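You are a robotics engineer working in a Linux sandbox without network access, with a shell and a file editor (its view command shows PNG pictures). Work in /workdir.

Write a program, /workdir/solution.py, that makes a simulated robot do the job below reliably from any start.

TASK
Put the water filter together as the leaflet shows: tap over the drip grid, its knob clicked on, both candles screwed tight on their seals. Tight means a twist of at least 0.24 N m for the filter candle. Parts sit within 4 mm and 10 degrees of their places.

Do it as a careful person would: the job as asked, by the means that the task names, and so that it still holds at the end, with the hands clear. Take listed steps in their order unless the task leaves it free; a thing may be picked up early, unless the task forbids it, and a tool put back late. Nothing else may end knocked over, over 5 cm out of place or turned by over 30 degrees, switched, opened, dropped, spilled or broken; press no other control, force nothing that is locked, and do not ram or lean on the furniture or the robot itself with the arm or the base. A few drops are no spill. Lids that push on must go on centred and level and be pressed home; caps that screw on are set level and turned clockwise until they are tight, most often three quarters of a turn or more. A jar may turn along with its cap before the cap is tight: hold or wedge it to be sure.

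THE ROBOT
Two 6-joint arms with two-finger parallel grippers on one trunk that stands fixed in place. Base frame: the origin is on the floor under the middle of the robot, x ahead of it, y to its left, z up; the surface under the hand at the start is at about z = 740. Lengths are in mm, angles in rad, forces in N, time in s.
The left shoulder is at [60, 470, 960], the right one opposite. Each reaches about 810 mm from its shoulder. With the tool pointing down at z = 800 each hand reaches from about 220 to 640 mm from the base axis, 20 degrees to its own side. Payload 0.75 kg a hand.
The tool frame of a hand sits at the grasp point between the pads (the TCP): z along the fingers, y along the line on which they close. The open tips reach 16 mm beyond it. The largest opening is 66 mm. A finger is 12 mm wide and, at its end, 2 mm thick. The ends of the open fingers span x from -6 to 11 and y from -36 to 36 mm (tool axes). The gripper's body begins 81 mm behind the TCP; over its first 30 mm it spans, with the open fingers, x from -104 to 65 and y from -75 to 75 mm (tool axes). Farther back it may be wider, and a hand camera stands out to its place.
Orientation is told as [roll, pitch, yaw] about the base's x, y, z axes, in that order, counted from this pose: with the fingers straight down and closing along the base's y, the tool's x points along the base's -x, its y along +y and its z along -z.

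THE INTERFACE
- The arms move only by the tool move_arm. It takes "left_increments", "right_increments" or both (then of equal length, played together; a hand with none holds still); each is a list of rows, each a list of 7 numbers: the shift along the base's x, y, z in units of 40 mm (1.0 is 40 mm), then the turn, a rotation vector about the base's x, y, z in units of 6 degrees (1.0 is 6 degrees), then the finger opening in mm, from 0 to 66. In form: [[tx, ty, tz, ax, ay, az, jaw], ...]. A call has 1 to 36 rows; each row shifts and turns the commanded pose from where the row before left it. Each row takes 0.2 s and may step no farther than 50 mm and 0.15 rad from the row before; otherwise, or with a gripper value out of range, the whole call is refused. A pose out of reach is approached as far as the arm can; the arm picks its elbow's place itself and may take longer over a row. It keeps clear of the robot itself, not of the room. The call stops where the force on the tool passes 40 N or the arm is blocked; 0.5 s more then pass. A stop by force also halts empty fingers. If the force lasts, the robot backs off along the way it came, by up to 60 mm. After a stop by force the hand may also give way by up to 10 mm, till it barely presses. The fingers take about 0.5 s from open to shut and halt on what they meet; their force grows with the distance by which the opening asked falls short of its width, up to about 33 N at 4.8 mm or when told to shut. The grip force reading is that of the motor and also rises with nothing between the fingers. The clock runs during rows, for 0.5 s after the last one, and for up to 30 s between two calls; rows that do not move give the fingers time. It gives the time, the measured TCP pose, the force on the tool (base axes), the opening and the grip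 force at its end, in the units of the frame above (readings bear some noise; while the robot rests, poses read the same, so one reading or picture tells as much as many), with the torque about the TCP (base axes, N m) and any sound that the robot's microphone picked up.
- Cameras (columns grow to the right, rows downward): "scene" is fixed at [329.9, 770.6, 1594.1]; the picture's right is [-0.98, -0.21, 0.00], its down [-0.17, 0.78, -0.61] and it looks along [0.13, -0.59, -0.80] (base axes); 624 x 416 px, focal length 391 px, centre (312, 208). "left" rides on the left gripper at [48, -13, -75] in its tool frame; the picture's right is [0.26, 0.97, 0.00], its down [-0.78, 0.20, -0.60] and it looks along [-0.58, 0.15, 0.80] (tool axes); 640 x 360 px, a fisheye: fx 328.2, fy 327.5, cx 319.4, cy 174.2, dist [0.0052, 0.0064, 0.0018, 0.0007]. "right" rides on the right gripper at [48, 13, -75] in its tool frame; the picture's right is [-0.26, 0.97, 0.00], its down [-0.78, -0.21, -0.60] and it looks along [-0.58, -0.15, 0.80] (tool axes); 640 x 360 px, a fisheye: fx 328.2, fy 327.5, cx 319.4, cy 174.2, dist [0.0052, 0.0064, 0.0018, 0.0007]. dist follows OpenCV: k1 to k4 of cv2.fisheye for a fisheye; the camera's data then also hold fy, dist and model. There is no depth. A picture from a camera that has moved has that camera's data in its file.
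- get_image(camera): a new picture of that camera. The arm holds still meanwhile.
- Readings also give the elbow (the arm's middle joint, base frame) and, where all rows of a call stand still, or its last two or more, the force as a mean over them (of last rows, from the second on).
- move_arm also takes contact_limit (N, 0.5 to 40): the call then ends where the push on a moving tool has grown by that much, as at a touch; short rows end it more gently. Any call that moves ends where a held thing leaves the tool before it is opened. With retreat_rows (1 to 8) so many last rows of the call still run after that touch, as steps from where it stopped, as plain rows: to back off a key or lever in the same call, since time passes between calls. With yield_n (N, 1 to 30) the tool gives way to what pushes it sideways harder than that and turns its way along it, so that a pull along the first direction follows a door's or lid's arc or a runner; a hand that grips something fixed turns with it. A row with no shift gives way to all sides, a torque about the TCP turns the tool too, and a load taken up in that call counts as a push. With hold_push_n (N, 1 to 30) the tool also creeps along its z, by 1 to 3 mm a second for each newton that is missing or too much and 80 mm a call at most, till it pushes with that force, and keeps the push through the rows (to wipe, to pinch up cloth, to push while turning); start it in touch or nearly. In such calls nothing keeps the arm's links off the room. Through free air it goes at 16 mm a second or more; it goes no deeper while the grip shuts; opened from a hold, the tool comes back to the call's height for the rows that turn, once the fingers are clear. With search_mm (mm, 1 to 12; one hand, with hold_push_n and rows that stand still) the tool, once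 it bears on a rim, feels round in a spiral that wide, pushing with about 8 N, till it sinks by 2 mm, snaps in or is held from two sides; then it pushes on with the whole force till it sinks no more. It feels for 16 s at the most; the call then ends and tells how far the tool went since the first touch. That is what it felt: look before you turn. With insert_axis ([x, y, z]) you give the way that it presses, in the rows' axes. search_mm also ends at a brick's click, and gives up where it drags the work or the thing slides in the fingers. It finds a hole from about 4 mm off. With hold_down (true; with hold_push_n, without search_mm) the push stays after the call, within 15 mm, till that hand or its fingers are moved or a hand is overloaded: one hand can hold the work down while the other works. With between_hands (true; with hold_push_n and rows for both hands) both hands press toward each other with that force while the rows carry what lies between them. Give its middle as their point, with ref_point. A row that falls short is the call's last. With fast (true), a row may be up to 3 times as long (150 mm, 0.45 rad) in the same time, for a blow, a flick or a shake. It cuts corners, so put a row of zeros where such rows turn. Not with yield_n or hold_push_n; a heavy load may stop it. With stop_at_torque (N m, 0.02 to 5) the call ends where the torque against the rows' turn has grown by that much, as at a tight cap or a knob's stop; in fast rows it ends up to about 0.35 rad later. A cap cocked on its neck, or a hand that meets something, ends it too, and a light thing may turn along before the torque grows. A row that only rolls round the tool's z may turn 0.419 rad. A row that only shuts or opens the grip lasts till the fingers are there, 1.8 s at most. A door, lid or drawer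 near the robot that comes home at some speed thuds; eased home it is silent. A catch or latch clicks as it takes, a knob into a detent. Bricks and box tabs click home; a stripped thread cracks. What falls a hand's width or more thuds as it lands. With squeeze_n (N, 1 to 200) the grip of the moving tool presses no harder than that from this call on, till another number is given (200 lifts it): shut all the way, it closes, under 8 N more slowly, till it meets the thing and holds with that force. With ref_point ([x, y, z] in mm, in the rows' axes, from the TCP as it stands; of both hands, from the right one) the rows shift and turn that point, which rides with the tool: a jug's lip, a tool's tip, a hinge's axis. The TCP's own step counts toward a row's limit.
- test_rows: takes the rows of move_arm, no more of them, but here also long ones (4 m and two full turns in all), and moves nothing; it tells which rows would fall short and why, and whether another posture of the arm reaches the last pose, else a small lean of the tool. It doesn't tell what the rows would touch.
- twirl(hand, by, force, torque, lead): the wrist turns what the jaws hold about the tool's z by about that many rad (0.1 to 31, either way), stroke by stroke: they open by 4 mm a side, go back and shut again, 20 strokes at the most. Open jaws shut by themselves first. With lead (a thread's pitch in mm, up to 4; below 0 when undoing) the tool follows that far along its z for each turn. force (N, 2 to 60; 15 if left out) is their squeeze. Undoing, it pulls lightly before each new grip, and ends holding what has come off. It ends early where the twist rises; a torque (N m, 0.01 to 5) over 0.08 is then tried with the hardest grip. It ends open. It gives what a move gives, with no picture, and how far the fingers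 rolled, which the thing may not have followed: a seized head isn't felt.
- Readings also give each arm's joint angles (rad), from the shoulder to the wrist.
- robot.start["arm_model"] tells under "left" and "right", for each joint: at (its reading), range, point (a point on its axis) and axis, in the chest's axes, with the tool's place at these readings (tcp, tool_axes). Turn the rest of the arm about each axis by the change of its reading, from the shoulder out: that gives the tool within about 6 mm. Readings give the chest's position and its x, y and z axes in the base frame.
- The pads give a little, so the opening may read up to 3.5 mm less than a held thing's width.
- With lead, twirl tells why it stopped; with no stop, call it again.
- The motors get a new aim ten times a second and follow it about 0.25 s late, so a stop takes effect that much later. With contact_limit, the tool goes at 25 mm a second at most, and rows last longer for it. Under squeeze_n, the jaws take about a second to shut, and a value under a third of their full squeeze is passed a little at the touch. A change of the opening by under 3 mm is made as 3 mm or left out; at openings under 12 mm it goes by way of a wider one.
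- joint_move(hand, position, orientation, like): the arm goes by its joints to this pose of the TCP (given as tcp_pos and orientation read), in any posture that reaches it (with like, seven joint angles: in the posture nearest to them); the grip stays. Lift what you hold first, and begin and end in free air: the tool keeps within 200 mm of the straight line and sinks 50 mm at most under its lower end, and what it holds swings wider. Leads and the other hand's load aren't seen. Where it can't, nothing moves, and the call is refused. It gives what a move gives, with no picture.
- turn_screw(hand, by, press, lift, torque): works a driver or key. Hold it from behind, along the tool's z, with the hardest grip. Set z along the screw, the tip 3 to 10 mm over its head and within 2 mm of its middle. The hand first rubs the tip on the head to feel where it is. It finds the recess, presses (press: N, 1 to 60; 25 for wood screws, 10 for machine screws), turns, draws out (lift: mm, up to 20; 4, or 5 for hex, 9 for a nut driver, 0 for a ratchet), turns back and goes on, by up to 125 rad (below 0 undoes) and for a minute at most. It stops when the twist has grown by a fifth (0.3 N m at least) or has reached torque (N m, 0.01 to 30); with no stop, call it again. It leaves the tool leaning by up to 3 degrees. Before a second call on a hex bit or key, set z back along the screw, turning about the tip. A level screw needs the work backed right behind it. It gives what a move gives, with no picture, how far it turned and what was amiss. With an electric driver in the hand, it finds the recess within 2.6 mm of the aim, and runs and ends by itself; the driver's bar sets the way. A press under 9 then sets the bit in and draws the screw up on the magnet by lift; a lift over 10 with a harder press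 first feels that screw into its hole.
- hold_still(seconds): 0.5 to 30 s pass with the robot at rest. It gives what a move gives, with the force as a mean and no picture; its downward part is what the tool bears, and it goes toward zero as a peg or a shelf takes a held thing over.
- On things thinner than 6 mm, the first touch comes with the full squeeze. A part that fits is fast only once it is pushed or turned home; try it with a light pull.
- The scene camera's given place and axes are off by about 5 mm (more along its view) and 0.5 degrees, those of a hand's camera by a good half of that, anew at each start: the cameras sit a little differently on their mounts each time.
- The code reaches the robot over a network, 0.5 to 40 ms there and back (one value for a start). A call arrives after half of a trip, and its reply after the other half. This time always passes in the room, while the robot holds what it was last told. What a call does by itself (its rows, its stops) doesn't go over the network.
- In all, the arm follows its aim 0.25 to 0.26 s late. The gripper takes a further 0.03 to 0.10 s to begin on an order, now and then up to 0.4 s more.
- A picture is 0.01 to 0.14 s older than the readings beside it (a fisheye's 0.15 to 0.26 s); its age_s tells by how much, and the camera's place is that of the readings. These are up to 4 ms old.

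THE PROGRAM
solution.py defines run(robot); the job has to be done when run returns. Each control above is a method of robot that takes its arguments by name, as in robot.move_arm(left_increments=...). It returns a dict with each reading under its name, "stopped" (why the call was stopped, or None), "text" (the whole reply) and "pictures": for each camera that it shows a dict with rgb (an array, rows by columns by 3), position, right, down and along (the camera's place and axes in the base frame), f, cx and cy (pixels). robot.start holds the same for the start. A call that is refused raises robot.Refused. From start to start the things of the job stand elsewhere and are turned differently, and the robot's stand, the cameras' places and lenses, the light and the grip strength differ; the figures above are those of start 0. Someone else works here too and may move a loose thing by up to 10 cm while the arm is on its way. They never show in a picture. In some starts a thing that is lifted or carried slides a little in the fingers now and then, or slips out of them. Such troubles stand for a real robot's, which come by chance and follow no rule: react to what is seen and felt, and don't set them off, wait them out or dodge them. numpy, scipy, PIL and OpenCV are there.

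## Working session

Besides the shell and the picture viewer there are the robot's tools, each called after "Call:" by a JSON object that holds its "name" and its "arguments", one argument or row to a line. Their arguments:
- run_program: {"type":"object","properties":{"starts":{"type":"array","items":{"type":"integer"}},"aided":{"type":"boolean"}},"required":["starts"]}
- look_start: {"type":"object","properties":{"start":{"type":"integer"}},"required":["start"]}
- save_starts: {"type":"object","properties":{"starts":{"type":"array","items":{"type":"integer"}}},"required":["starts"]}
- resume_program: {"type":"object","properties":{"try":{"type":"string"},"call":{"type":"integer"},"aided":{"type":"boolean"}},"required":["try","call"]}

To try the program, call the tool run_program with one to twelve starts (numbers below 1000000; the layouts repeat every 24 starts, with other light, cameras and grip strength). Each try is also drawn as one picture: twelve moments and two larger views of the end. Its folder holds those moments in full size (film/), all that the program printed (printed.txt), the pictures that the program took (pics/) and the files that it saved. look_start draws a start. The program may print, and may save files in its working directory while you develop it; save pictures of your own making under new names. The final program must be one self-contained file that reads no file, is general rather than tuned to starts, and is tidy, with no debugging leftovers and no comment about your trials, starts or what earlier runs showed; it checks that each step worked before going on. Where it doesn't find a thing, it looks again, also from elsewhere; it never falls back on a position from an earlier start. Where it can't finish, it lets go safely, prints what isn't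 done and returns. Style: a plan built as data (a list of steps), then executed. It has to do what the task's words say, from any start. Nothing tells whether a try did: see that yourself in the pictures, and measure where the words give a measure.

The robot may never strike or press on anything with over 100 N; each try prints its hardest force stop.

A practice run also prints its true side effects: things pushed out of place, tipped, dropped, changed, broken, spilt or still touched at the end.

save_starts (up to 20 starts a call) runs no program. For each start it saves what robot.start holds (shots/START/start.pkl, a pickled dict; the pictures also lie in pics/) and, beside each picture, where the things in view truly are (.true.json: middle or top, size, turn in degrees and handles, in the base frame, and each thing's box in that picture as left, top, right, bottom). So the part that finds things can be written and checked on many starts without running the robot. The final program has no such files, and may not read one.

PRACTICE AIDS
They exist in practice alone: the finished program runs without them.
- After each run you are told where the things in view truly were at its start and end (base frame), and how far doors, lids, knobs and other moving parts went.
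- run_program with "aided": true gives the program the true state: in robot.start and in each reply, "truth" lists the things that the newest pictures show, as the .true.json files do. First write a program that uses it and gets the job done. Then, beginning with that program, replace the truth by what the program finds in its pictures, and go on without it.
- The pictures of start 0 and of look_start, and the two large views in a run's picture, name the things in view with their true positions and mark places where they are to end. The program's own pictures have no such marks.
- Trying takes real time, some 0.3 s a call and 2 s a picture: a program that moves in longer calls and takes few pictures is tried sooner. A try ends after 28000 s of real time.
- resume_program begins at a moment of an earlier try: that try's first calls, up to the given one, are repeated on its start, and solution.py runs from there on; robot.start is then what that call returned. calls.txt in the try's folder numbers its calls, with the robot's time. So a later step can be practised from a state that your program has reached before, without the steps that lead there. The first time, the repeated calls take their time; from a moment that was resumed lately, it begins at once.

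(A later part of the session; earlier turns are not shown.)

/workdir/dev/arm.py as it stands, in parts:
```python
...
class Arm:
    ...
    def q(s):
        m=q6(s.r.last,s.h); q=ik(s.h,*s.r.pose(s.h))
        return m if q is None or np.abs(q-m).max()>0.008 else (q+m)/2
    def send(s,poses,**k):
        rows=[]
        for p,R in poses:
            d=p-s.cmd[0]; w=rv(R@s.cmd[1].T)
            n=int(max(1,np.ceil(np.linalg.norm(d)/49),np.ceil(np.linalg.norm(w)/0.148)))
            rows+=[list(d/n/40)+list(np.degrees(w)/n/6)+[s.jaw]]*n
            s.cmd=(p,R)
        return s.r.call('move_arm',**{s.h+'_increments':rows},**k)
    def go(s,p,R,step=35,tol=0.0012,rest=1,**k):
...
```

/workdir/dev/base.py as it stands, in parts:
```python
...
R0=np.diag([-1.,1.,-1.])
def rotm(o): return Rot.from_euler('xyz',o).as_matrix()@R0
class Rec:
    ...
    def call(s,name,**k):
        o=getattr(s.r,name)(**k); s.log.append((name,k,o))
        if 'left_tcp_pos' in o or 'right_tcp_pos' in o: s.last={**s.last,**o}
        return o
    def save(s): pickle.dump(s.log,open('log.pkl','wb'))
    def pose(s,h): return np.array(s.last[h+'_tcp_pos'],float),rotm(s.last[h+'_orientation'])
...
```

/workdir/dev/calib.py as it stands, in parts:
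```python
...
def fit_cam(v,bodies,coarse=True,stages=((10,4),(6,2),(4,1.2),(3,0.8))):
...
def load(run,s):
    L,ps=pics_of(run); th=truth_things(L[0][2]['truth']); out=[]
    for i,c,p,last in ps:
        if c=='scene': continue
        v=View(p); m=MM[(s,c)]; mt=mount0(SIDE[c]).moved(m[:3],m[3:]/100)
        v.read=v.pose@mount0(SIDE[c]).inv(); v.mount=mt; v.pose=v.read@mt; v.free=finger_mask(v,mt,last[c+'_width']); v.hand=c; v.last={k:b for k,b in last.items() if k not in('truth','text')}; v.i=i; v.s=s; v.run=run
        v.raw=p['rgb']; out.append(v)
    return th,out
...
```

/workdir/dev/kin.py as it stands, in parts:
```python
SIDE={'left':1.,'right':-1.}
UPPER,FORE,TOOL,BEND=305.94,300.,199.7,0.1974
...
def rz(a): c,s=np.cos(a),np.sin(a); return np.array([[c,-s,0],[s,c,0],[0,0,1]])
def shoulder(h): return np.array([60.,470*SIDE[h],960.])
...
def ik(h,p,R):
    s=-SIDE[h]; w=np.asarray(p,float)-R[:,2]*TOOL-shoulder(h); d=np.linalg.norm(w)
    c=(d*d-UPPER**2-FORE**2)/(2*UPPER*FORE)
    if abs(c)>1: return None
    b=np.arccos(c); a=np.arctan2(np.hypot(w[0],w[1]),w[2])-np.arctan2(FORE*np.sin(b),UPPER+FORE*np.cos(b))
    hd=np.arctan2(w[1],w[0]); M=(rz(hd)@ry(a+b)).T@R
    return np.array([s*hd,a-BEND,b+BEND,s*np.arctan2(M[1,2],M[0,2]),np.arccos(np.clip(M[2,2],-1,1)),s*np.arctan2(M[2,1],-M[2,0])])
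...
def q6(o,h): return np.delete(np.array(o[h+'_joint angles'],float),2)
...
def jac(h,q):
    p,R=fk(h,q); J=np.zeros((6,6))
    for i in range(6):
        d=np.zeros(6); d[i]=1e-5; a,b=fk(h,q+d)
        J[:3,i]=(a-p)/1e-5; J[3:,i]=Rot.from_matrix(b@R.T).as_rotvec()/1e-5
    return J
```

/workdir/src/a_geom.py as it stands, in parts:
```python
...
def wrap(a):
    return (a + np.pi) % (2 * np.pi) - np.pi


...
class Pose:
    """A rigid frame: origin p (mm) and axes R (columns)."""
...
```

View /workdir/start0/pics/000_scene.png

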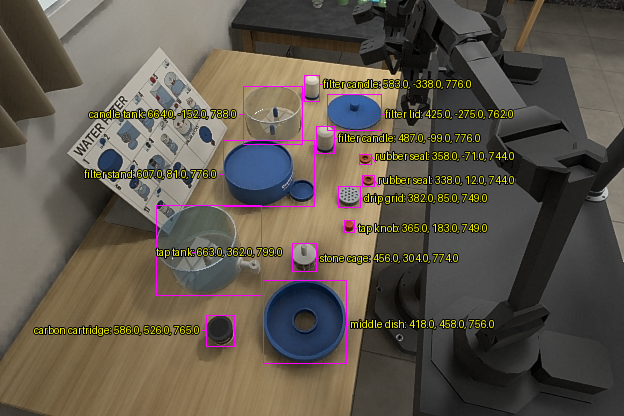

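```bash
cd /workdir; ls runs/005_start0 runs/005_start0/pics | head -80; cat dev/zoom.py; cat shots/0/pics/*scene*.true.json | head -c 3500
```

```text
runs/005_start0:
calls.txt
film
film.png
log.pkl
pics
printed.txt
solution.py

runs/005_start0/pics:
000_left.json
000_left.png
000_right.json
000_right.png
000_scene.json
000_scene.png
006_left.json
006_left.png
012_left.json
012_left.png
017_left.json
017_left.png
023_left.json
023_left.png
029_left.json
029_left.png
035_left.json
035_left.png
041_left.json
041_left.png
044_left.json
044_left.png
050_left.json
050_left.png
056_left.json
056_left.png
062_left.json
062_left.png
065_left.json
065_left.png
071_left.json
071_left.png
074_left.json
074_left.png
080_left.json
080_left.png
086_left.json
086_left.png
092_left.json
092_left.png
095_left.json
095_left.png
101_left.json
101_left.png
109_right.json
109_right.png
114_right.json
114_right.png
120_right.json
120_right.png
126_right.json
126_right.png
131_right.json
131_right.png
137_right.json
137_right.png
143_right.json
143_right.png
149_right.json
149_right.png
154_right.json
154_right.png
158_right.json
158_right.png
import cv2,glob,sys,numpy as np
def crop(f,x,y,w,h,s,gain=1.4):
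    im=cv2.rotate(cv2.imread(f),cv2.ROTATE_180)
    c=cv2.resize(im[y:y+h,x:x+w],None,fx=s,fy=s,interpolation=cv2.INTER_CUBIC)
    return np.clip(c*gain,0,255).astype(np.uint8)
if __name__=='__main__':
    f=sorted(glob.glob('runs/005_start0/pics/*.png'))[3:]
    a=cv2.hconcat([crop(f[17],220,10,240,240,3),crop(f[21],200,80,240,240,3,1.1)])
    b=cv2.hconcat([crop(f[22],200,120,240,240,3,1.1),crop(f[3],220,120,240,240,3)])
    cv2.imwrite('dev/m.png',cv2.vconcat([a,b]))
{"time_s": 0.0, "things": [{"name": "filter stand", "centre": [607.0, 81.0, 776.0], "size": [190.0, 258.0, 72.0], "yaw": -98.0, "tilt": 0, "foot_top_z": [740.0, 812.0], "box": [223, 140, 314, 206]}, {"name": "drip grid", "centre": [382.0, 85.0, 749.0], "size": [60.0, 60.0, 18.0], "yaw": 97.0, "tilt": 0, "foot_top_z": [740.0, 758.0], "box": [338, 186, 360, 207]}, {"name": "tap tank", "centre": [663.0, 362.0, 799.0], "size": [176.0, 228.0, 118.0], "yaw": -92.0, "tilt": 0, "foot_top_z": [740.0, 858.0], "box": [156, 205, 261, 295]}, {"name": "stone cage", "centre": [456.0, 304.0, 774.0], "size": [58.0, 58.0, 68.0], "yaw": 100.0, "tilt": 0, "foot_top_z": [740.0, 808.0], "box": [292, 243, 316, 271]}, {"name": "middle dish", "centre": [418.0, 458.0, 756.0], "size": [180.0, 180.0, 32.0], "yaw": 85.0, "tilt": 0, "foot_top_z": [740.0, 772.0], "box": [263, 280, 346, 363]}, {"name": "carbon cartridge", "centre": [586.0, 526.0, 765.0], "size": [54.0, 54.0, 51.0], "yaw": 101.0, "tilt": 0, "foot_top_z": [740.0, 791.0], "box": [206, 315, 234, 346]}, {"name": "candle tank", "centre": [664.0, -152.0, 788.0], "size": [176.0, 176.0, 96.0], "yaw": -81.0, "tilt": 0, "foot_top_z": [740.0, 836.0], "box": [243, 86, 302, 144]}, {"name": "filter lid", "centre": [425.0, -275.0, 762.0], "size": [180.0, 180.0, 45.0], "yaw": 86.0, "tilt":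 0, "foot_top_z": [740.0, 785.0], "box": [327, 94, 381, 130]}, {"name": "rubber seal", "centre": [338.0, 12.0, 744.0], "size": [34.0, 34.0, 9.0], "yaw": 75.0, "tilt": 0, "foot_top_z": [740.0, 749.0], "box": [362, 175, 374, 186]}, {"name": "rubber seal", "centre": [358.0, -71.0, 744.0], "size": [34.0, 34.0, 9.0], "yaw": 77.0, "tilt": 0, "foot_top_z": [740.0, 749.0], "box": [359, 154, 371, 164]}, {"name": "tap knob", "centre": [365.0, 183.0, 749.0], "size": [26.0, 26.0, 18.0], "yaw": 120.0, "tilt": 0, "foot_top_z": [740.0, 757.0], "box": [344, 220, 354, 232]}, {"name": "filter candle", "centre": [487.0, -99.0, 776.0], "size": [53.0, 53.0, 72.0], "yaw": 85.0, "tilt": 0, "foot_top_z": [740.0, 812.0], "box": [316, 126, 334, 153]}, {"name": "filter candle", "centre": [583.0, -338.0, 776.0], "size": [53.0, 53.0, 72.0], "yaw": 81.0, "tilt": 0, "foot_top_z": [740.0, 812.0], "box": [304, 75, 319, 101]}]}
```

```bash
cd /workdir; python3 -c "
import cv2,glob,numpy as np
f=sorted(glob.glob('runs/005_start0/pics/*.png'))[3:]
ims=[cv2.putText(cv2.resize(cv2.rotate(cv2.imread(x),cv2.ROTATE_180),(400,225),interpolation=cv2.INTER_AREA),str(i),(5,20),0,0.7,(0,255,0),2) for i,x in enumerate(f)]
while len(ims)%5: ims.append(0*ims[0])
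cv2.imwrite('dev/m.png',cv2.vconcat([cv2.hconcat(ims[i:i+5]) for i in range(0,len(ims),5)]))
"
```

```text
(no output)
```

View /workdir/dev/m.png

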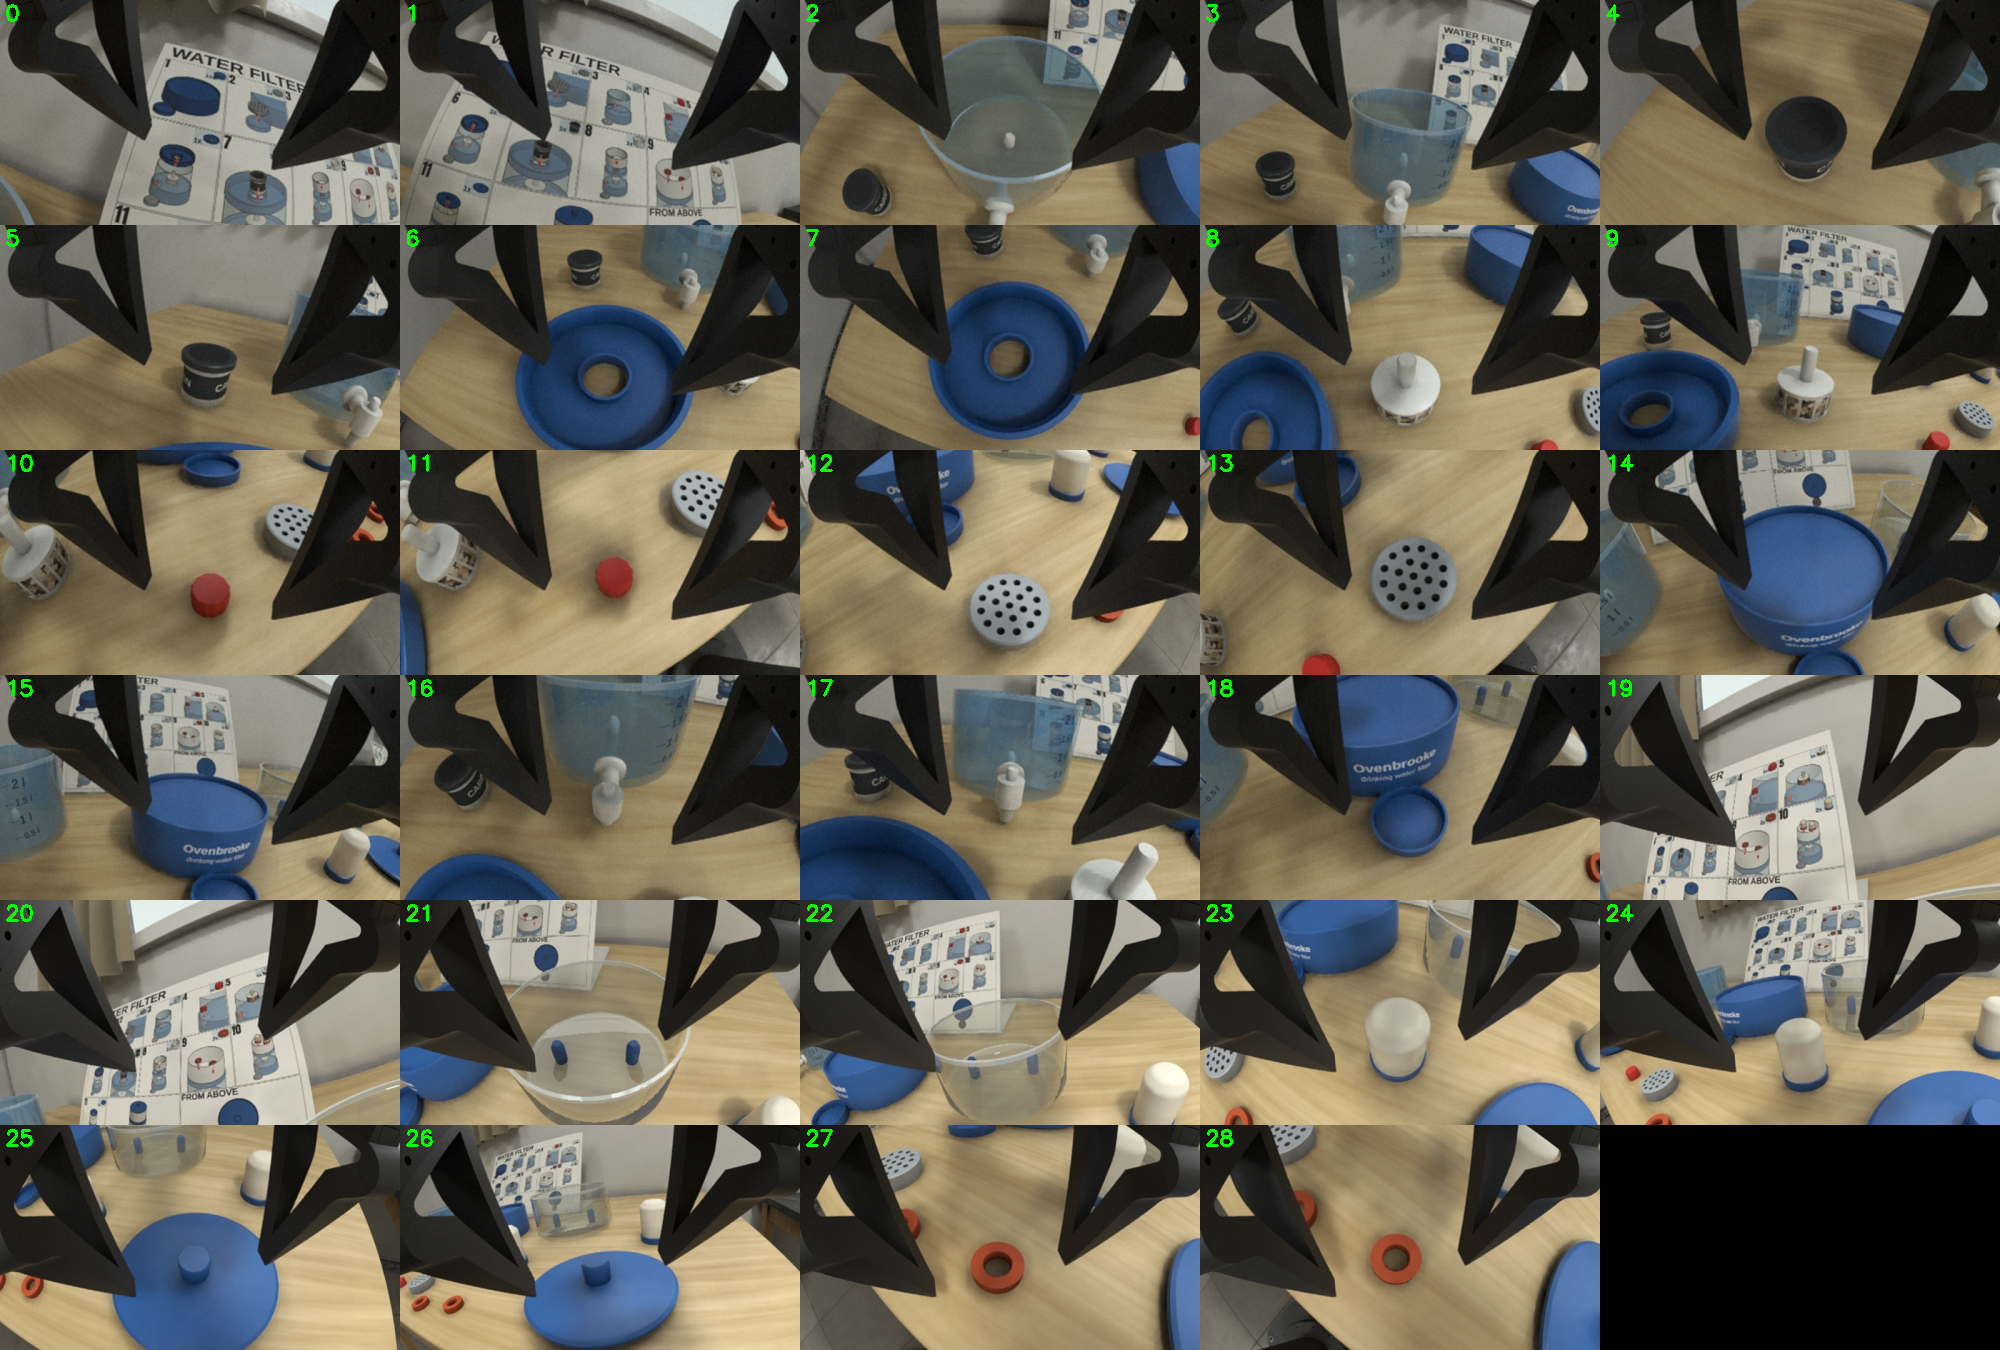

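```bash
cd /workdir; cat > dev/e5.py <<'E'
def run(robot):
    r=Rec(robot); A={h:Arm(r,h) for h in SIDE}
    T={t['name']:t for t in robot.start['truth']}
    t=T['filter stand']; y=np.radians(t['yaw']); u=np.array([np.sin(y),-np.cos(y),0]); b=np.array(t['centre'])-34*u; b[2]=740
    A['right'].go([300,-450,1050],rotm([0,0,0]))
    a=A['left']; g=b+u*(128+33)
    R=rz(np.arctan2(u[1],u[0])+np.pi/2)@R0
    a.jaw=30
    a.go(g+[0,0,120],R); r.call('get_image',camera='left')
    a.go(g+[0,-3,45],R); r.call('get_image',camera='left')
    a.go(g+[0,-3,22],R,step=8); r.call('get_image',camera='left')
    a.jaw=0; o=a.send([a.cmd]*4); print(o['left_width'],o['left_finger_force'],o['left_wrist_force'])
    for i in range(1,7):
        o=a.go(g+[-25*i,-3-10*i,24],R,step=10); print(o['left_width'],o['left_finger_force'],o['left_wrist_force'],o['left_wrist_torque'])
    r.call('get_image',camera='left'); r.call('get_image',camera='scene')
    a.jaw=30; a.send([a.cmd]*3); a.go(r.pose('left')[0]+[0,0,150],R)
    r.save()
E
cat dev/base.py dev/kin.py dev/arm.py dev/e5.py > solution.py
```

```text
(no output)
```

Call:
{"name": "run_program", "arguments": {
  "starts": [0],
  "aided": true
}}

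```text
start 0: the program ran to its end; ended at 23 s after 18 calls; force stops 0; side effects: none; picture: runs/008_start0/film.png
truly, at the start (base frame, mm): filter stand middle [607.0, 81.0, 776.0], turned -98.0 degrees; drip grid middle [382.0, 85.0, 749.0], turned 97.0 degrees; tap tank middle [663.0, 362.0, 799.0], turned -92.0 degrees; stone cage middle [456.0, 304.0, 774.0], turned 100.0 degrees; middle dish middle [418.0, 458.0, 756.0], turned 85.0 degrees; carbon cartridge middle [586.0, 526.0, 765.0], turned 101.0 degrees; candle tank middle [664.0, -152.0, 788.0], turned -81.0 degrees; filter lid middle [425.0, -275.0, 762.0], turned 86.0 degrees; rubber seal middle [338.0, 12.0, 744.0], turned 75.0 degrees; rubber seal middle [358.0, -71.0, 744.0], turned 77.0 degrees; tap knob middle [365.0, 183.0, 749.0], turned 120.0 degrees; filter candle middle [487.0, -99.0, 776.0], turned 85.0 degrees; filter candle middle [583.0, -338.0, 776.0], turned 81.0 degrees
truly, at the end (base frame, mm): filter stand middle [466.0, 64.0, 776.0], turned -82.0 degrees; drip grid middle [308.0, 91.0, 749.0], turned 56.0 degrees; tap tank middle [663.0, 362.0, 799.0], turned -92.0 degrees; stone cage middle [456.0, 304.0, 774.0], turned 100.0 degrees; middle dish middle [418.0, 458.0, 756.0], turned 85.0 degrees; carbon cartridge middle [586.0, 526.0, 765.0], turned 101.0 degrees; candle tank middle [664.0, -152.0, 788.0], turned -81.0 degrees; filter lid middle [425.0, -275.0, 762.0], turned 86.0 degrees; rubber seal middle [338.0, 12.0, 744.0], turned 75.0 degrees; rubber seal middle [358.0, -71.0, 744.0], turned 77.0 degrees; tap knob middle [365.0, 183.0, 749.0], turned 120.0 degrees; filter candle middle [487.0, -99.0, 776.0], turned 85.0 degrees;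 filter candle middle [583.0, -338.0, 776.0], turned 81.0 degrees
right [ 300. -450. 1050.] err [-1.2 -2.1  3.9] [ 0.5 -0.1  0.1] [-1 -1  1 -1  1 -1] [ 12 -13  17 -15  -8  14] 
left [481.  99. 860.] err [-4.7  4.5 -7.4] [ 0.7  2.9 -0. ] [-1  1 -1  1  1 -1] [  5  -2   4 -17 -34  10] 
left [481.  96. 785.] err [-4.6  6.2 -7.7] [1.2 2.4 0. ] [ 1  1  1 -1 -1  1] [ 11  -1  21 -17 -41  15] 
left [481.  96. 762.] err [-4.7  5.7  0.6] [0.9 2.2 0.2] [ 1  1  1 -1 -1  1] [ 11  16  15 -19 -47  13] 
6.4 32.8 [-5.7, 7.4, 10.9]
left [456.  86. 764.] err [ 0.8  4.9 -1.4] [ 0.7  1.1 -1.9] [ 1 -1  1 -1 -1  1] [ 13 -29  23 -10 -31  48] 
4.1 32.7 [22.4, -18.6, -3.2] [0.18, -0.15, -0.5]
left [431.  76. 764.] err [ 3.6  8.5 -1.4] [ 0.6  1.  -0.3] [ 1 -1  1 -1 -1  1] [ 21 -23  11 -13 -22  30] 
3.5 32.6 [14.2, -12.5, -3.6] [0.01, -0.14, -0.12]
left [406.  66. 764.] err [ 6.1 11.6 -1.5] [0.7 0.8 0.9] [ 1 -1  1 -1 -1  1] [ 28 -20   4  -9 -17  14] 
3.5 32.6 [20.3, -14.2, -3.5] [0.11, -0.42, 0.06]
left [381.  56. 764.] err [ 5.6 11.7 -1.6] [0.9 1.1 1.3] [ 1 -1  1 -1 -1  1] [ 28 -21   5 -11 -24   9] 
3.6 32.6 [16.3, -11.2, -2.1] [-0.06, -0.28, 0.17]
left [356.  46. 764.] err [ 9.1 13.  -1.6] [0.9 0.8 1.6] [ 1 -1  1 -1 -1  1] [ 33 -20   4  -7 -19   6] 
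3.6 32.7 [18.4, -11.9, -1.8] [0.36, -0.23, 0.27]
left [331.  36. 764.] err [ 7.7 11.1 -1.5] [1.  1.  1.4] [ 1 -1  1 -1 -1  1] [ 30 -22   8 -11 -25   9] 
3.6 33.0 [13.9, -10.1, -2.2] [0.01, -0.25, 0.22]
left [332.  42. 913.] err [-2.4  3.6 -7.7] [ 1.4  2.  -0.2] [ 1 -1 -1 -1  1  1] [ 10 -40   0 -22 -23  17]
```

```bash
cd /workdir; cat > dev/fitall.py <<'E'
exec(open('dev/calib.py').read())
out=[]
for run,s in (('runs/005_start0',0),('runs/007_start0',0),('runs/007_start1',1),('runs/007_start2',2)):
    th,vs=load(run,s); bodies=[(SHAPES[k],p) for k,p in th]
    for v in vs:
        try: r=fit_cam(v,bodies)
        except Exception as e: print('fail',run,v.i,e); continue
        v.fit=r; d=v.read.to(v.pose@v.mount.inv())
        out.append((run,s,v.i,v.hand,v.pose.p,v.pose.R,r))
        if len(out)%6==0: print(run,v.i,v.hand,np.round(r[:3],2),d[:3],np.degrees(d[3:]),r[3][:3])
pickle.dump(out,open('dev/cams.pkl','wb'))
E
time python3 dev/fitall.py
```

```text
fail runs/005_start0 10 need at least one array to concatenate
runs/005_start0 25 left [  0.59   0.61 197.  ] [ 0.31 -1.65  4.03] [1.78 1.91 0.92] [0.33 0.38 0.17]
runs/005_start0 53 left [  0.55   0.77 573.  ] [0.42 3.32 4.94] [1.13 1.88 0.6 ] [0.14 0.14 0.11]
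runs/005_start0 79 left [  0.41   0.67 504.  ] [0.64 1.04 2.53] [0.46 1.67 0.85] [0.17 0.29 0.09]
runs/005_start0 108 right [  0.52   0.73 697.  ] [ 2.26 -1.79 -0.07] [-0.17  1.54 -1.08] [0.26 0.14 0.11]
runs/005_start0 136 right [  0.69   0.62 274.  ] [ 2.41 -2.37  3.82] [-1.4  -0.68 -1.8 ] [0.28 0.41 0.11]
runs/007_start0 14 left [   0.57    0.69 1034.  ] [1.49 1.2  1.67] [0.82 2.12 0.76] [0.28 0.29 0.14]
runs/007_start0 32 left [   0.53    0.71 1074.  ] [1.98 2.04 3.41] [0.71 1.27 0.86] [0.27 0.26 0.12]
runs/007_start0 50 left [   0.55    0.73 1290.  ] [0.95 2.64 2.21] [1.02 0.54 0.59] [0.28 0.31 0.13]
runs/007_start0 68 left [  0.5    0.71 996.  ] [-0.02  1.57  2.2 ] [0.68 1.49 0.89] [0.17 0.18 0.09]
runs/007_start0 86 left [   0.52    0.77 1048.  ] [-2.24  1.15  1.25] [0.54 0.37 0.74] [0.4  0.42 0.16]
runs/007_start0 99 left [  0.47   0.8  818.  ] [ 0.66  0.82 -2.12] [-0.99  0.62 -0.48] [0.37 0.34 0.24]
runs/007_start0 118 right [   0.55    0.68 1234.  ] [ 4.21 -5.5   2.19] [-0.65  0.92 -2.08] [0.32 0.27 0.14]
runs/007_start0 136 right [  0.57   0.7  968.  ] [ 2.4  -4.56  0.88] [-0.46  0.74 -2.01] [0.49 0.45 0.19]
runs/007_start0 154 right [   0.53    0.67 1015.  ] [ 3.24 -4.24  1.63] [-0.4   0.96 -1.92] [0.29 0.28 0.13]
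runs/007_start0 172 right [  0.6    0.66 820.  ] [ 5.98 -6.29  3.64] [-0.26  1.   -2.24] [0.31 0.45 0.18]
runs/007_start0 190 right [  0.48   0.81 562.  ] [ 2.97 -1.93 -1.86] [ 0.92  1.46 -1.08] [0.51 0.51 0.8 ]
runs/007_start0 202 right [  0.48   0.82 572.  ] [ 2.55 -1.37 -2.26] [ 0.93  1.39 -0.99] [0.49 0.5  0.79]
runs/007_start1 14 left [   0.54    0.72 1355.  ] [-2.39 -3.07  1.11] [-1.31 -0.98 -1.65] [0.26 0.31 0.12]
runs/007_start1 32 left [   0.53    0.69 1227.  ] [-1.86 -1.52  3.02] [-1.04 -1.25 -1.61] [0.21 0.18 0.09]
runs/007_start1 50 left [   0.5     0.66 1036.  ] [-0.05 -2.38  2.12] [-0.9  -1.06 -1.48] [0.19 0.17 0.09]
runs/007_start1 68 left [   0.56    0.7  1183.  ] [-2.93 -3.41  2.24] [-1.14 -0.75 -1.8 ] [0.35 0.43 0.18]
runs/007_start1 86 left [   0.56    0.69 1118.  ] [-2.14 -3.41  2.47] [-1.5  -0.97 -1.6 ] [0.33 0.3  0.15]
runs/007_start1 99 left [  0.46   0.71 791.  ] [-1.51  5.23  5.67] [ 0.67 -2.02 -0.59] [0.4  0.4  0.31]
runs/007_start1 118 right [   0.54    0.67 1019.  ] [0.26 9.19 3.82] [ 0.11 -3.82 -1.38] [0.35 0.32 0.17]
runs/007_start1 136 right [  0.61   0.67 845.  ] [2.98 4.91 3.31] [ 0.58 -3.71 -1.58] [0.47 0.43 0.25]
runs/007_start1 154 right [   0.55    0.78 1074.  ] [-1.43  8.37  0.72] [-0.56 -4.92 -1.35] [0.2  0.19 0.09]
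runs/007_start1 172 right [   0.54    0.64 1312.  ] [0.83 9.58 2.93] [-0.81 -3.53 -1.04] [0.15 0.11 0.08]
runs/007_start1 190 right [  0.52   0.79 630.  ] [-1.02 11.06  7.64] [ 0.93 -1.69  1.72] [0.56 0.5  0.72]
runs/007_start1 202 right [  0.52   0.77 627.  ] [-1.38 11.23  7.61] [ 0.89 -1.75  1.66] [0.55 0.5  0.72]
runs/007_start2 14 left [   0.5     0.72 1083.  ] [0.53 2.27 0.26] [1.27 0.84 1.34] [0.14 0.22 0.12]
runs/007_start2 32 left [   0.51    0.7  1139.  ] [ 0.76  4.42 -1.2 ] [1.52 0.57 1.93] [0.24 0.3  0.13]
runs/007_start2 50 left [   0.48    0.78 1009.  ] [-0.27  1.69 -0.45] [1.28 0.44 0.77] [0.18 0.23 0.12]
runs/007_start2 68 left [  0.52   0.73 964.  ] [ 2.01  1.99 -0.3 ] [1.53 1.18 1.04] [0.2  0.18 0.1 ]
runs/007_start2 86 left [  0.62   0.65 942.  ] [ 1.13  3.27 -1.5 ] [1.09 0.46 0.95] [0.25 0.25 0.16]
runs/007_start2 99 left [  0.48   0.74 840.  ] [ 1.06 -2.69 -2.6 ] [-0.56  0.98 -0.63] [0.35 0.35 0.24]
runs/007_start2 118 right [  0.62   0.67 637.  ] [3.4  0.62 4.84] [ 2.02  2.37 -0.63] [0.42 0.42 0.22]
runs/007_start2 136 right [  0.66   0.6  639.  ] [1.06 1.13 3.32] [ 2.28  2.52 -0.12] [0.35 0.39 0.17]
runs/007_start2 154 right [  0.54   0.75 902.  ] [-1.28 -1.79  2.48] [ 1.59  2.09 -0.34] [0.42 0.41 0.19]
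runs/007_start2 172 right [   0.52    0.78 1058.  ] [-0.22  0.05  2.82] [ 2.34  1.81 -0.7 ] [0.27 0.31 0.18]
runs/007_start2 190 right [  0.47   0.87 522.  ] [ 2.4  -7.39  0.12] [ 1.86  1.   -1.53] [0.61 0.58 0.78]
runs/007_start2 202 right [  0.46   0.88 527.  ] [ 1.18 -6.96  0.16] [ 1.91  0.77 -1.59] [0.57 0.58 0.75]
real	3m35.737s
user	3m58.082s
sys	0m8.972s
```

```bash
cd /workdir; cat > dev/errm.py <<'E'
exec(open('dev/calib.py').read()); exec(open('dev/kin.py').read())
from scipy.spatial.transform import Rotation as Rot
C=pickle.load(open('dev/cams.pkl','rb')); C={(c[0],c[2]):c for c in C}
D=[]
for run,s in (('runs/005_start0',0),('runs/007_start0',0),('runs/007_start1',1),('runs/007_start2',2)):
    th,vs=load(run,s)
    for v in vs:
        c=C.get((run,v.i))
        if c is None or c[6][2]<250 or c[6][0]<0.4 or v.last[v.hand+'_width']<64: continue
        D.append((s,v.hand,q6(v.last,v.hand),v.read,Pose(c[4],c[5])@v.mount.inv(),run,v.i,v.last))
pickle.dump([(a,b,c,(d.p,d.R),(e.p,e.R),f,g,h) for a,b,c,d,e,f,g,h in D],open('dev/errdata.pkl','wb'))
E
python3 dev/errm.py; cat > dev/errm2.py <<'E'
exec(open('dev/common.py').read()); exec(open('dev/kin.py').read())
from scipy.spatial.transform import Rotation as Rot
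D=pickle.load(open('dev/errdata.pkl','rb'))
def feats(h,q,read,kinds):
    J=jac(h,q); F=[]; N=[]
    if 'j' in kinds: F+=list(J.T/100); N+=[f'j{i}' for i in range(6)]
    if 't' in kinds:
        for i in range(3): F.append(np.r_[read.R[:,i],0,0,0]); N.append('t'+'xyz'[i])
    if 'r' in kinds:
        for i in range(3): F.append(np.r_[0,0,0,read.R[:,i]]/100); N.append('r'+'xyz'[i])
    if 'b' in kinds:
        for i in range(3): F.append(np.eye(6)[i]); N.append('b'+'xyz'[i])
    if 'w' in kinds:
        for i in range(3): F.append(np.r_[np.cross(np.eye(3)[i],read.p-shoulder(h)),np.eye(3)[i]]/100); N.append('w'+'xyz'[i])
    if 'g' in kinds:
        s2=np.sin(q[1]+BEND); s3=np.sin(q[1]+q[2])
        for j,nm,val in ((1,'g2a',s2),(2,'g3',s3)): F.append(J[:,j]*val/100); N.append(nm)
        for j in (3,4): F.append(J[:,j]*np.cross(read.R[:,2],[0,0,-1])@J[3:,j]/100); N.append(f'g{j+1}')
    return np.array(F).T,N
W=np.array([1,1,1,250,250,250.])
for kinds in ('j','jt','jr','tr','jtr','jtrg','jtrbw','jtrbwg'):
    print(kinds)
    for s in range(3):
        for h in SIDE:
            d=[x for x in D if x[0]==s and x[1]==h]
            A=[];y=[]
            for x in d:
                rd=Pose(*x[3]); F,N=feats(h,x[2],rd,kinds); A.append(F*W[:,None]); y.append(rd.to(Pose(*x[4]))*W)
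            A=np.vstack(A); y=np.concatenate(y); w=np.ones(len(y))
            for it in range(5):
                c=np.linalg.solve(A.T@(A*w[:,None])+np.eye(A.shape[1])*0.02,A.T@(w*y)); r=y-A@c; w=1/(1+(r/1.5)**2)
            r=r.reshape(-1,6)/W*[1,1,1,57.3,57.3,57.3]
            print('  ',s,h[0],len(d),1.48*np.median(np.abs(r),0),' '.join(f'{n}={v:.1f}' for n,v in zip(N,c)) if len(kinds)<5 else '')
E
python3 dev/errm2.py
```

```text
j
   0 l 48 [1.67 1.33 1.3  0.35 0.4  0.19] j0=-0.3 j1=0.3 j2=-1.3 j3=-0.2 j4=2.8 j5=1.0
   0 r 40 [1.97 1.91 1.88 0.31 0.33 0.2 ] j0=-0.7 j1=0.7 j2=-1.8 j3=-0.3 j4=2.8 j5=2.8
   1 l 31 [1.15 1.56 3.36 0.14 0.2  0.1 ] j0=0.4 j1=-1.8 j2=1.9 j3=0.7 j4=-3.0 j5=-2.5
   1 r 31 [1.31 1.48 0.93 0.3  0.34 0.18] j0=3.9 j1=-0.8 j2=0.5 j3=-6.8 j4=-3.9 j5=8.3
   2 l 31 [1.03 1.17 1.71 0.27 0.27 0.17] j0=0.2 j1=1.0 j2=-1.9 j3=-1.9 j4=2.9 j5=2.8
   2 r 31 [2.29 1.64 1.   0.4  0.37 0.15] j0=-2.5 j1=0.3 j2=-1.5 j3=5.4 j4=2.1 j5=-2.5
jt
   0 l 48 [1.43 1.36 1.29 0.35 0.38 0.17] j0=-0.3 j1=0.2 j2=-0.8 j3=-0.2 j4=2.3 j5=1.0 tx=-1.3 ty=0.4 tz=-1.1
   0 r 40 [1.49 2.59 2.29 0.3  0.29 0.2 ] j0=-0.8 j1=1.2 j2=-1.5 j3=-0.3 j4=2.1 j5=2.7 tx=-1.0 ty=0.5 tz=-2.8
   1 l 31 [1.18 1.91 2.34 0.14 0.19 0.11] j0=0.5 j1=-0.9 j2=1.5 j3=0.7 j4=-3.4 j5=-2.5 tx=1.9 ty=0.2 tz=-2.3
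   1 r 31 [1.19 1.12 0.86 0.27 0.35 0.17] j0=3.4 j1=-0.5 j2=0.6 j3=-6.7 j4=-4.3 j5=7.8 tx=0.1 ty=2.1 tz=-1.7
   2 l 31 [1.   0.82 1.77 0.25 0.27 0.16] j0=0.4 j1=0.7 j2=-1.5 j3=-1.9 j4=2.7 j5=3.0 tx=-1.0 ty=0.9 tz=-0.0
   2 r 31 [1.33 1.45 1.15 0.38 0.31 0.15] j0=-2.6 j1=0.3 j2=-0.5 j3=5.4 j4=1.2 j5=-2.6 tx=-1.3 ty=0.2 tz=-3.0
jr
   0 l 48 [1.68 1.27 1.32 0.32 0.36 0.19] j0=-0.3 j1=0.3 j2=-1.3 j3=-0.4 j4=2.8 j5=1.1 rx=0.2 ry=-0.0 rz=-0.0
   0 r 40 [1.86 1.88 1.81 0.3  0.41 0.14] j0=-0.6 j1=0.7 j2=-1.8 j3=-0.7 j4=3.0 j5=0.9 rx=-0.5 ry=-0.0 rz=2.2
   1 l 31 [1.14 1.61 3.03 0.12 0.23 0.11] j0=0.4 j1=-1.5 j2=1.6 j3=0.8 j4=-2.5 j5=-1.4 rx=-0.0 ry=-0.5 rz=1.2
   1 r 31 [1.31 1.49 1.04 0.25 0.18 0.14] j0=4.0 j1=-0.6 j2=0.2 j3=-7.0 j4=-3.5 j5=4.2 rx=0.0 ry=-0.4 rz=4.2
   2 l 31 [1.05 1.26 1.67 0.2  0.26 0.16] j0=0.3 j1=1.1 j2=-2.1 j3=-2.2 j4=3.1 j5=1.2 rx=0.3 ry=-0.2 rz=-1.7
   2 r 31 [2.17 1.71 1.1  0.33 0.34 0.13] j0=-2.5 j1=0.2 j2=-1.3 j3=5.4 j4=1.8 j5=-0.7 rx=-0.0 ry=0.3 rz=-1.8
tr
   0 l 48 [2.3  2.08 1.27 0.63 0.57 0.17] tx=0.6 ty=1.9 tz=-2.0 rx=-0.3 ry=1.5 rz=-1.3
   0 r 40 [2.47 3.24 2.15 0.51 0.51 0.47] tx=-0.3 ty=-2.4 tz=-1.5 rx=0.6 ry=1.3 rz=3.2
   1 l 31 [1.4  1.74 1.79 0.19 0.33 0.18] tx=-0.5 ty=-3.0 tz=-1.9 rx=0.9 ry=-2.6 rz=2.8
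   1 r 31 [2.49 2.92 1.06 1.9  0.58 0.9 ] tx=-7.5 ty=4.2 tz=-2.2 rx=5.3 ry=-4.4 rz=2.2
   2 l 31 [2.03 1.69 2.34 0.37 0.46 0.41] tx=0.4 ty=2.7 tz=-0.5 rx=-1.3 ry=1.9 rz=-2.0
   2 r 31 [2.35 3.9  0.71 0.95 0.92 0.83] tx=-0.5 ty=-0.1 tz=-3.0 rx=-4.2 ry=0.7 rz=0.8
jtr
   0 l 48 [1.41 1.38 1.37 0.32 0.36 0.19] j0=-0.3 j1=0.3 j2=-0.8 j3=-0.4 j4=2.5 j5=1.0 tx=-1.3 ty=0.3 tz=-1.2 rx=0.2 ry=-0.1 rz=-0.1
   0 r 40 [1.56 2.3  2.3  0.33 0.38 0.14] j0=-0.7 j1=1.3 j2=-1.6 j3=-0.6 j4=2.4 j5=0.9 tx=-0.9 ty=0.6 tz=-2.7 rx=-0.5 ry=-0.1 rz=2.0
   1 l 31 [1.14 1.76 2.28 0.1  0.18 0.11] j0=0.4 j1=-0.7 j2=1.4 j3=0.8 j4=-3.0 j5=-1.4 tx=1.6 ty=0.1 tz=-2.7 rx=0.0 ry=-0.4 rz=1.1
   1 r 31 [1.32 1.04 0.85 0.27 0.17 0.14] j0=3.5 j1=-0.3 j2=0.4 j3=-6.9 j4=-4.0 j5=3.9 tx=0.1 ty=2.1 tz=-1.8 rx=-0.1 ry=-0.4 rz=4.1
   2 l 31 [1.05 0.79 1.73 0.17 0.28 0.15] j0=0.5 j1=1.0 j2=-1.6 j3=-2.2 j4=3.0 j5=1.3 tx=-1.1 ty=0.9 tz=-0.5 rx=0.3 ry=-0.4 rz=-1.9
   2 r 31 [1.35 1.45 1.02 0.35 0.3  0.14] j0=-2.6 j1=0.2 j2=-0.4 j3=5.4 j4=1.0 j5=-0.8 tx=-1.2 ty=0.2 tz=-2.9 rx=-0.0 ry=0.2 rz=-1.8
jtrgTraceback (most recent call last):
  File "/workdir/dev/errm2.py", line 28, in <module>
    rd=Pose(*x[3]); F,N=feats(h,x[2],rd,kinds); A.append(F*W[:,None]); y.append(rd.to(Pose(*x[4]))*W)
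                        ~~~~~^^^^^^^^^^^^^^^^^
  File "/workdir/dev/errm2.py", line 18, in feats
    for j in (3,4): F.append(J[:,j]*np.cross(read.R[:,2],[0,0,-1])@J[3:,j]/100); N.append(f'g{j+1}')
                             ~~~~~~^~~~~~~~~~~~~~~~~~~~~~~~~~~~~~~
ValueError: operands could not be broadcast together with shapes (6,) (3,) 
```

```bash
cd /workdir; cat > dev/errm3.py <<'E'
exec(open('dev/common.py').read()); exec(open('dev/kin.py').read())
from scipy.spatial.transform import Rotation as Rot
D=pickle.load(open('dev/errdata.pkl','rb'))
np.set_printoptions(precision=1)
for s,h in ((1,'left'),(1,'right')):
    L=pickle.load(open(f'runs/007_start{s}/log.pkl','rb'))
    for x in [x for x in D if x[0]==s and x[1]==h]:
        qt=ik(h,*x[4]); qr=ik(h,*x[3]); 
        prev=[q6(o,h) for n,k,o in L[:x[6]] if h+'_joint angles' in o]
        dq=prev[-1]-prev[-3]
        print(x[6],np.round(x[2],2).tolist(),'\t',wrap(qt-qr)*1000,''.join('+' if d>0 else '-' for d in dq),wrap(qr-x[2])*1000)
E
python3 dev/errm3.py
```

```text
Traceback (most recent call last):
  File "/workdir/dev/errm3.py", line 10, in <module>
    dq=prev[-1]-prev[-3]
       ~~~~^^^^
IndexError: list index out of range
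```

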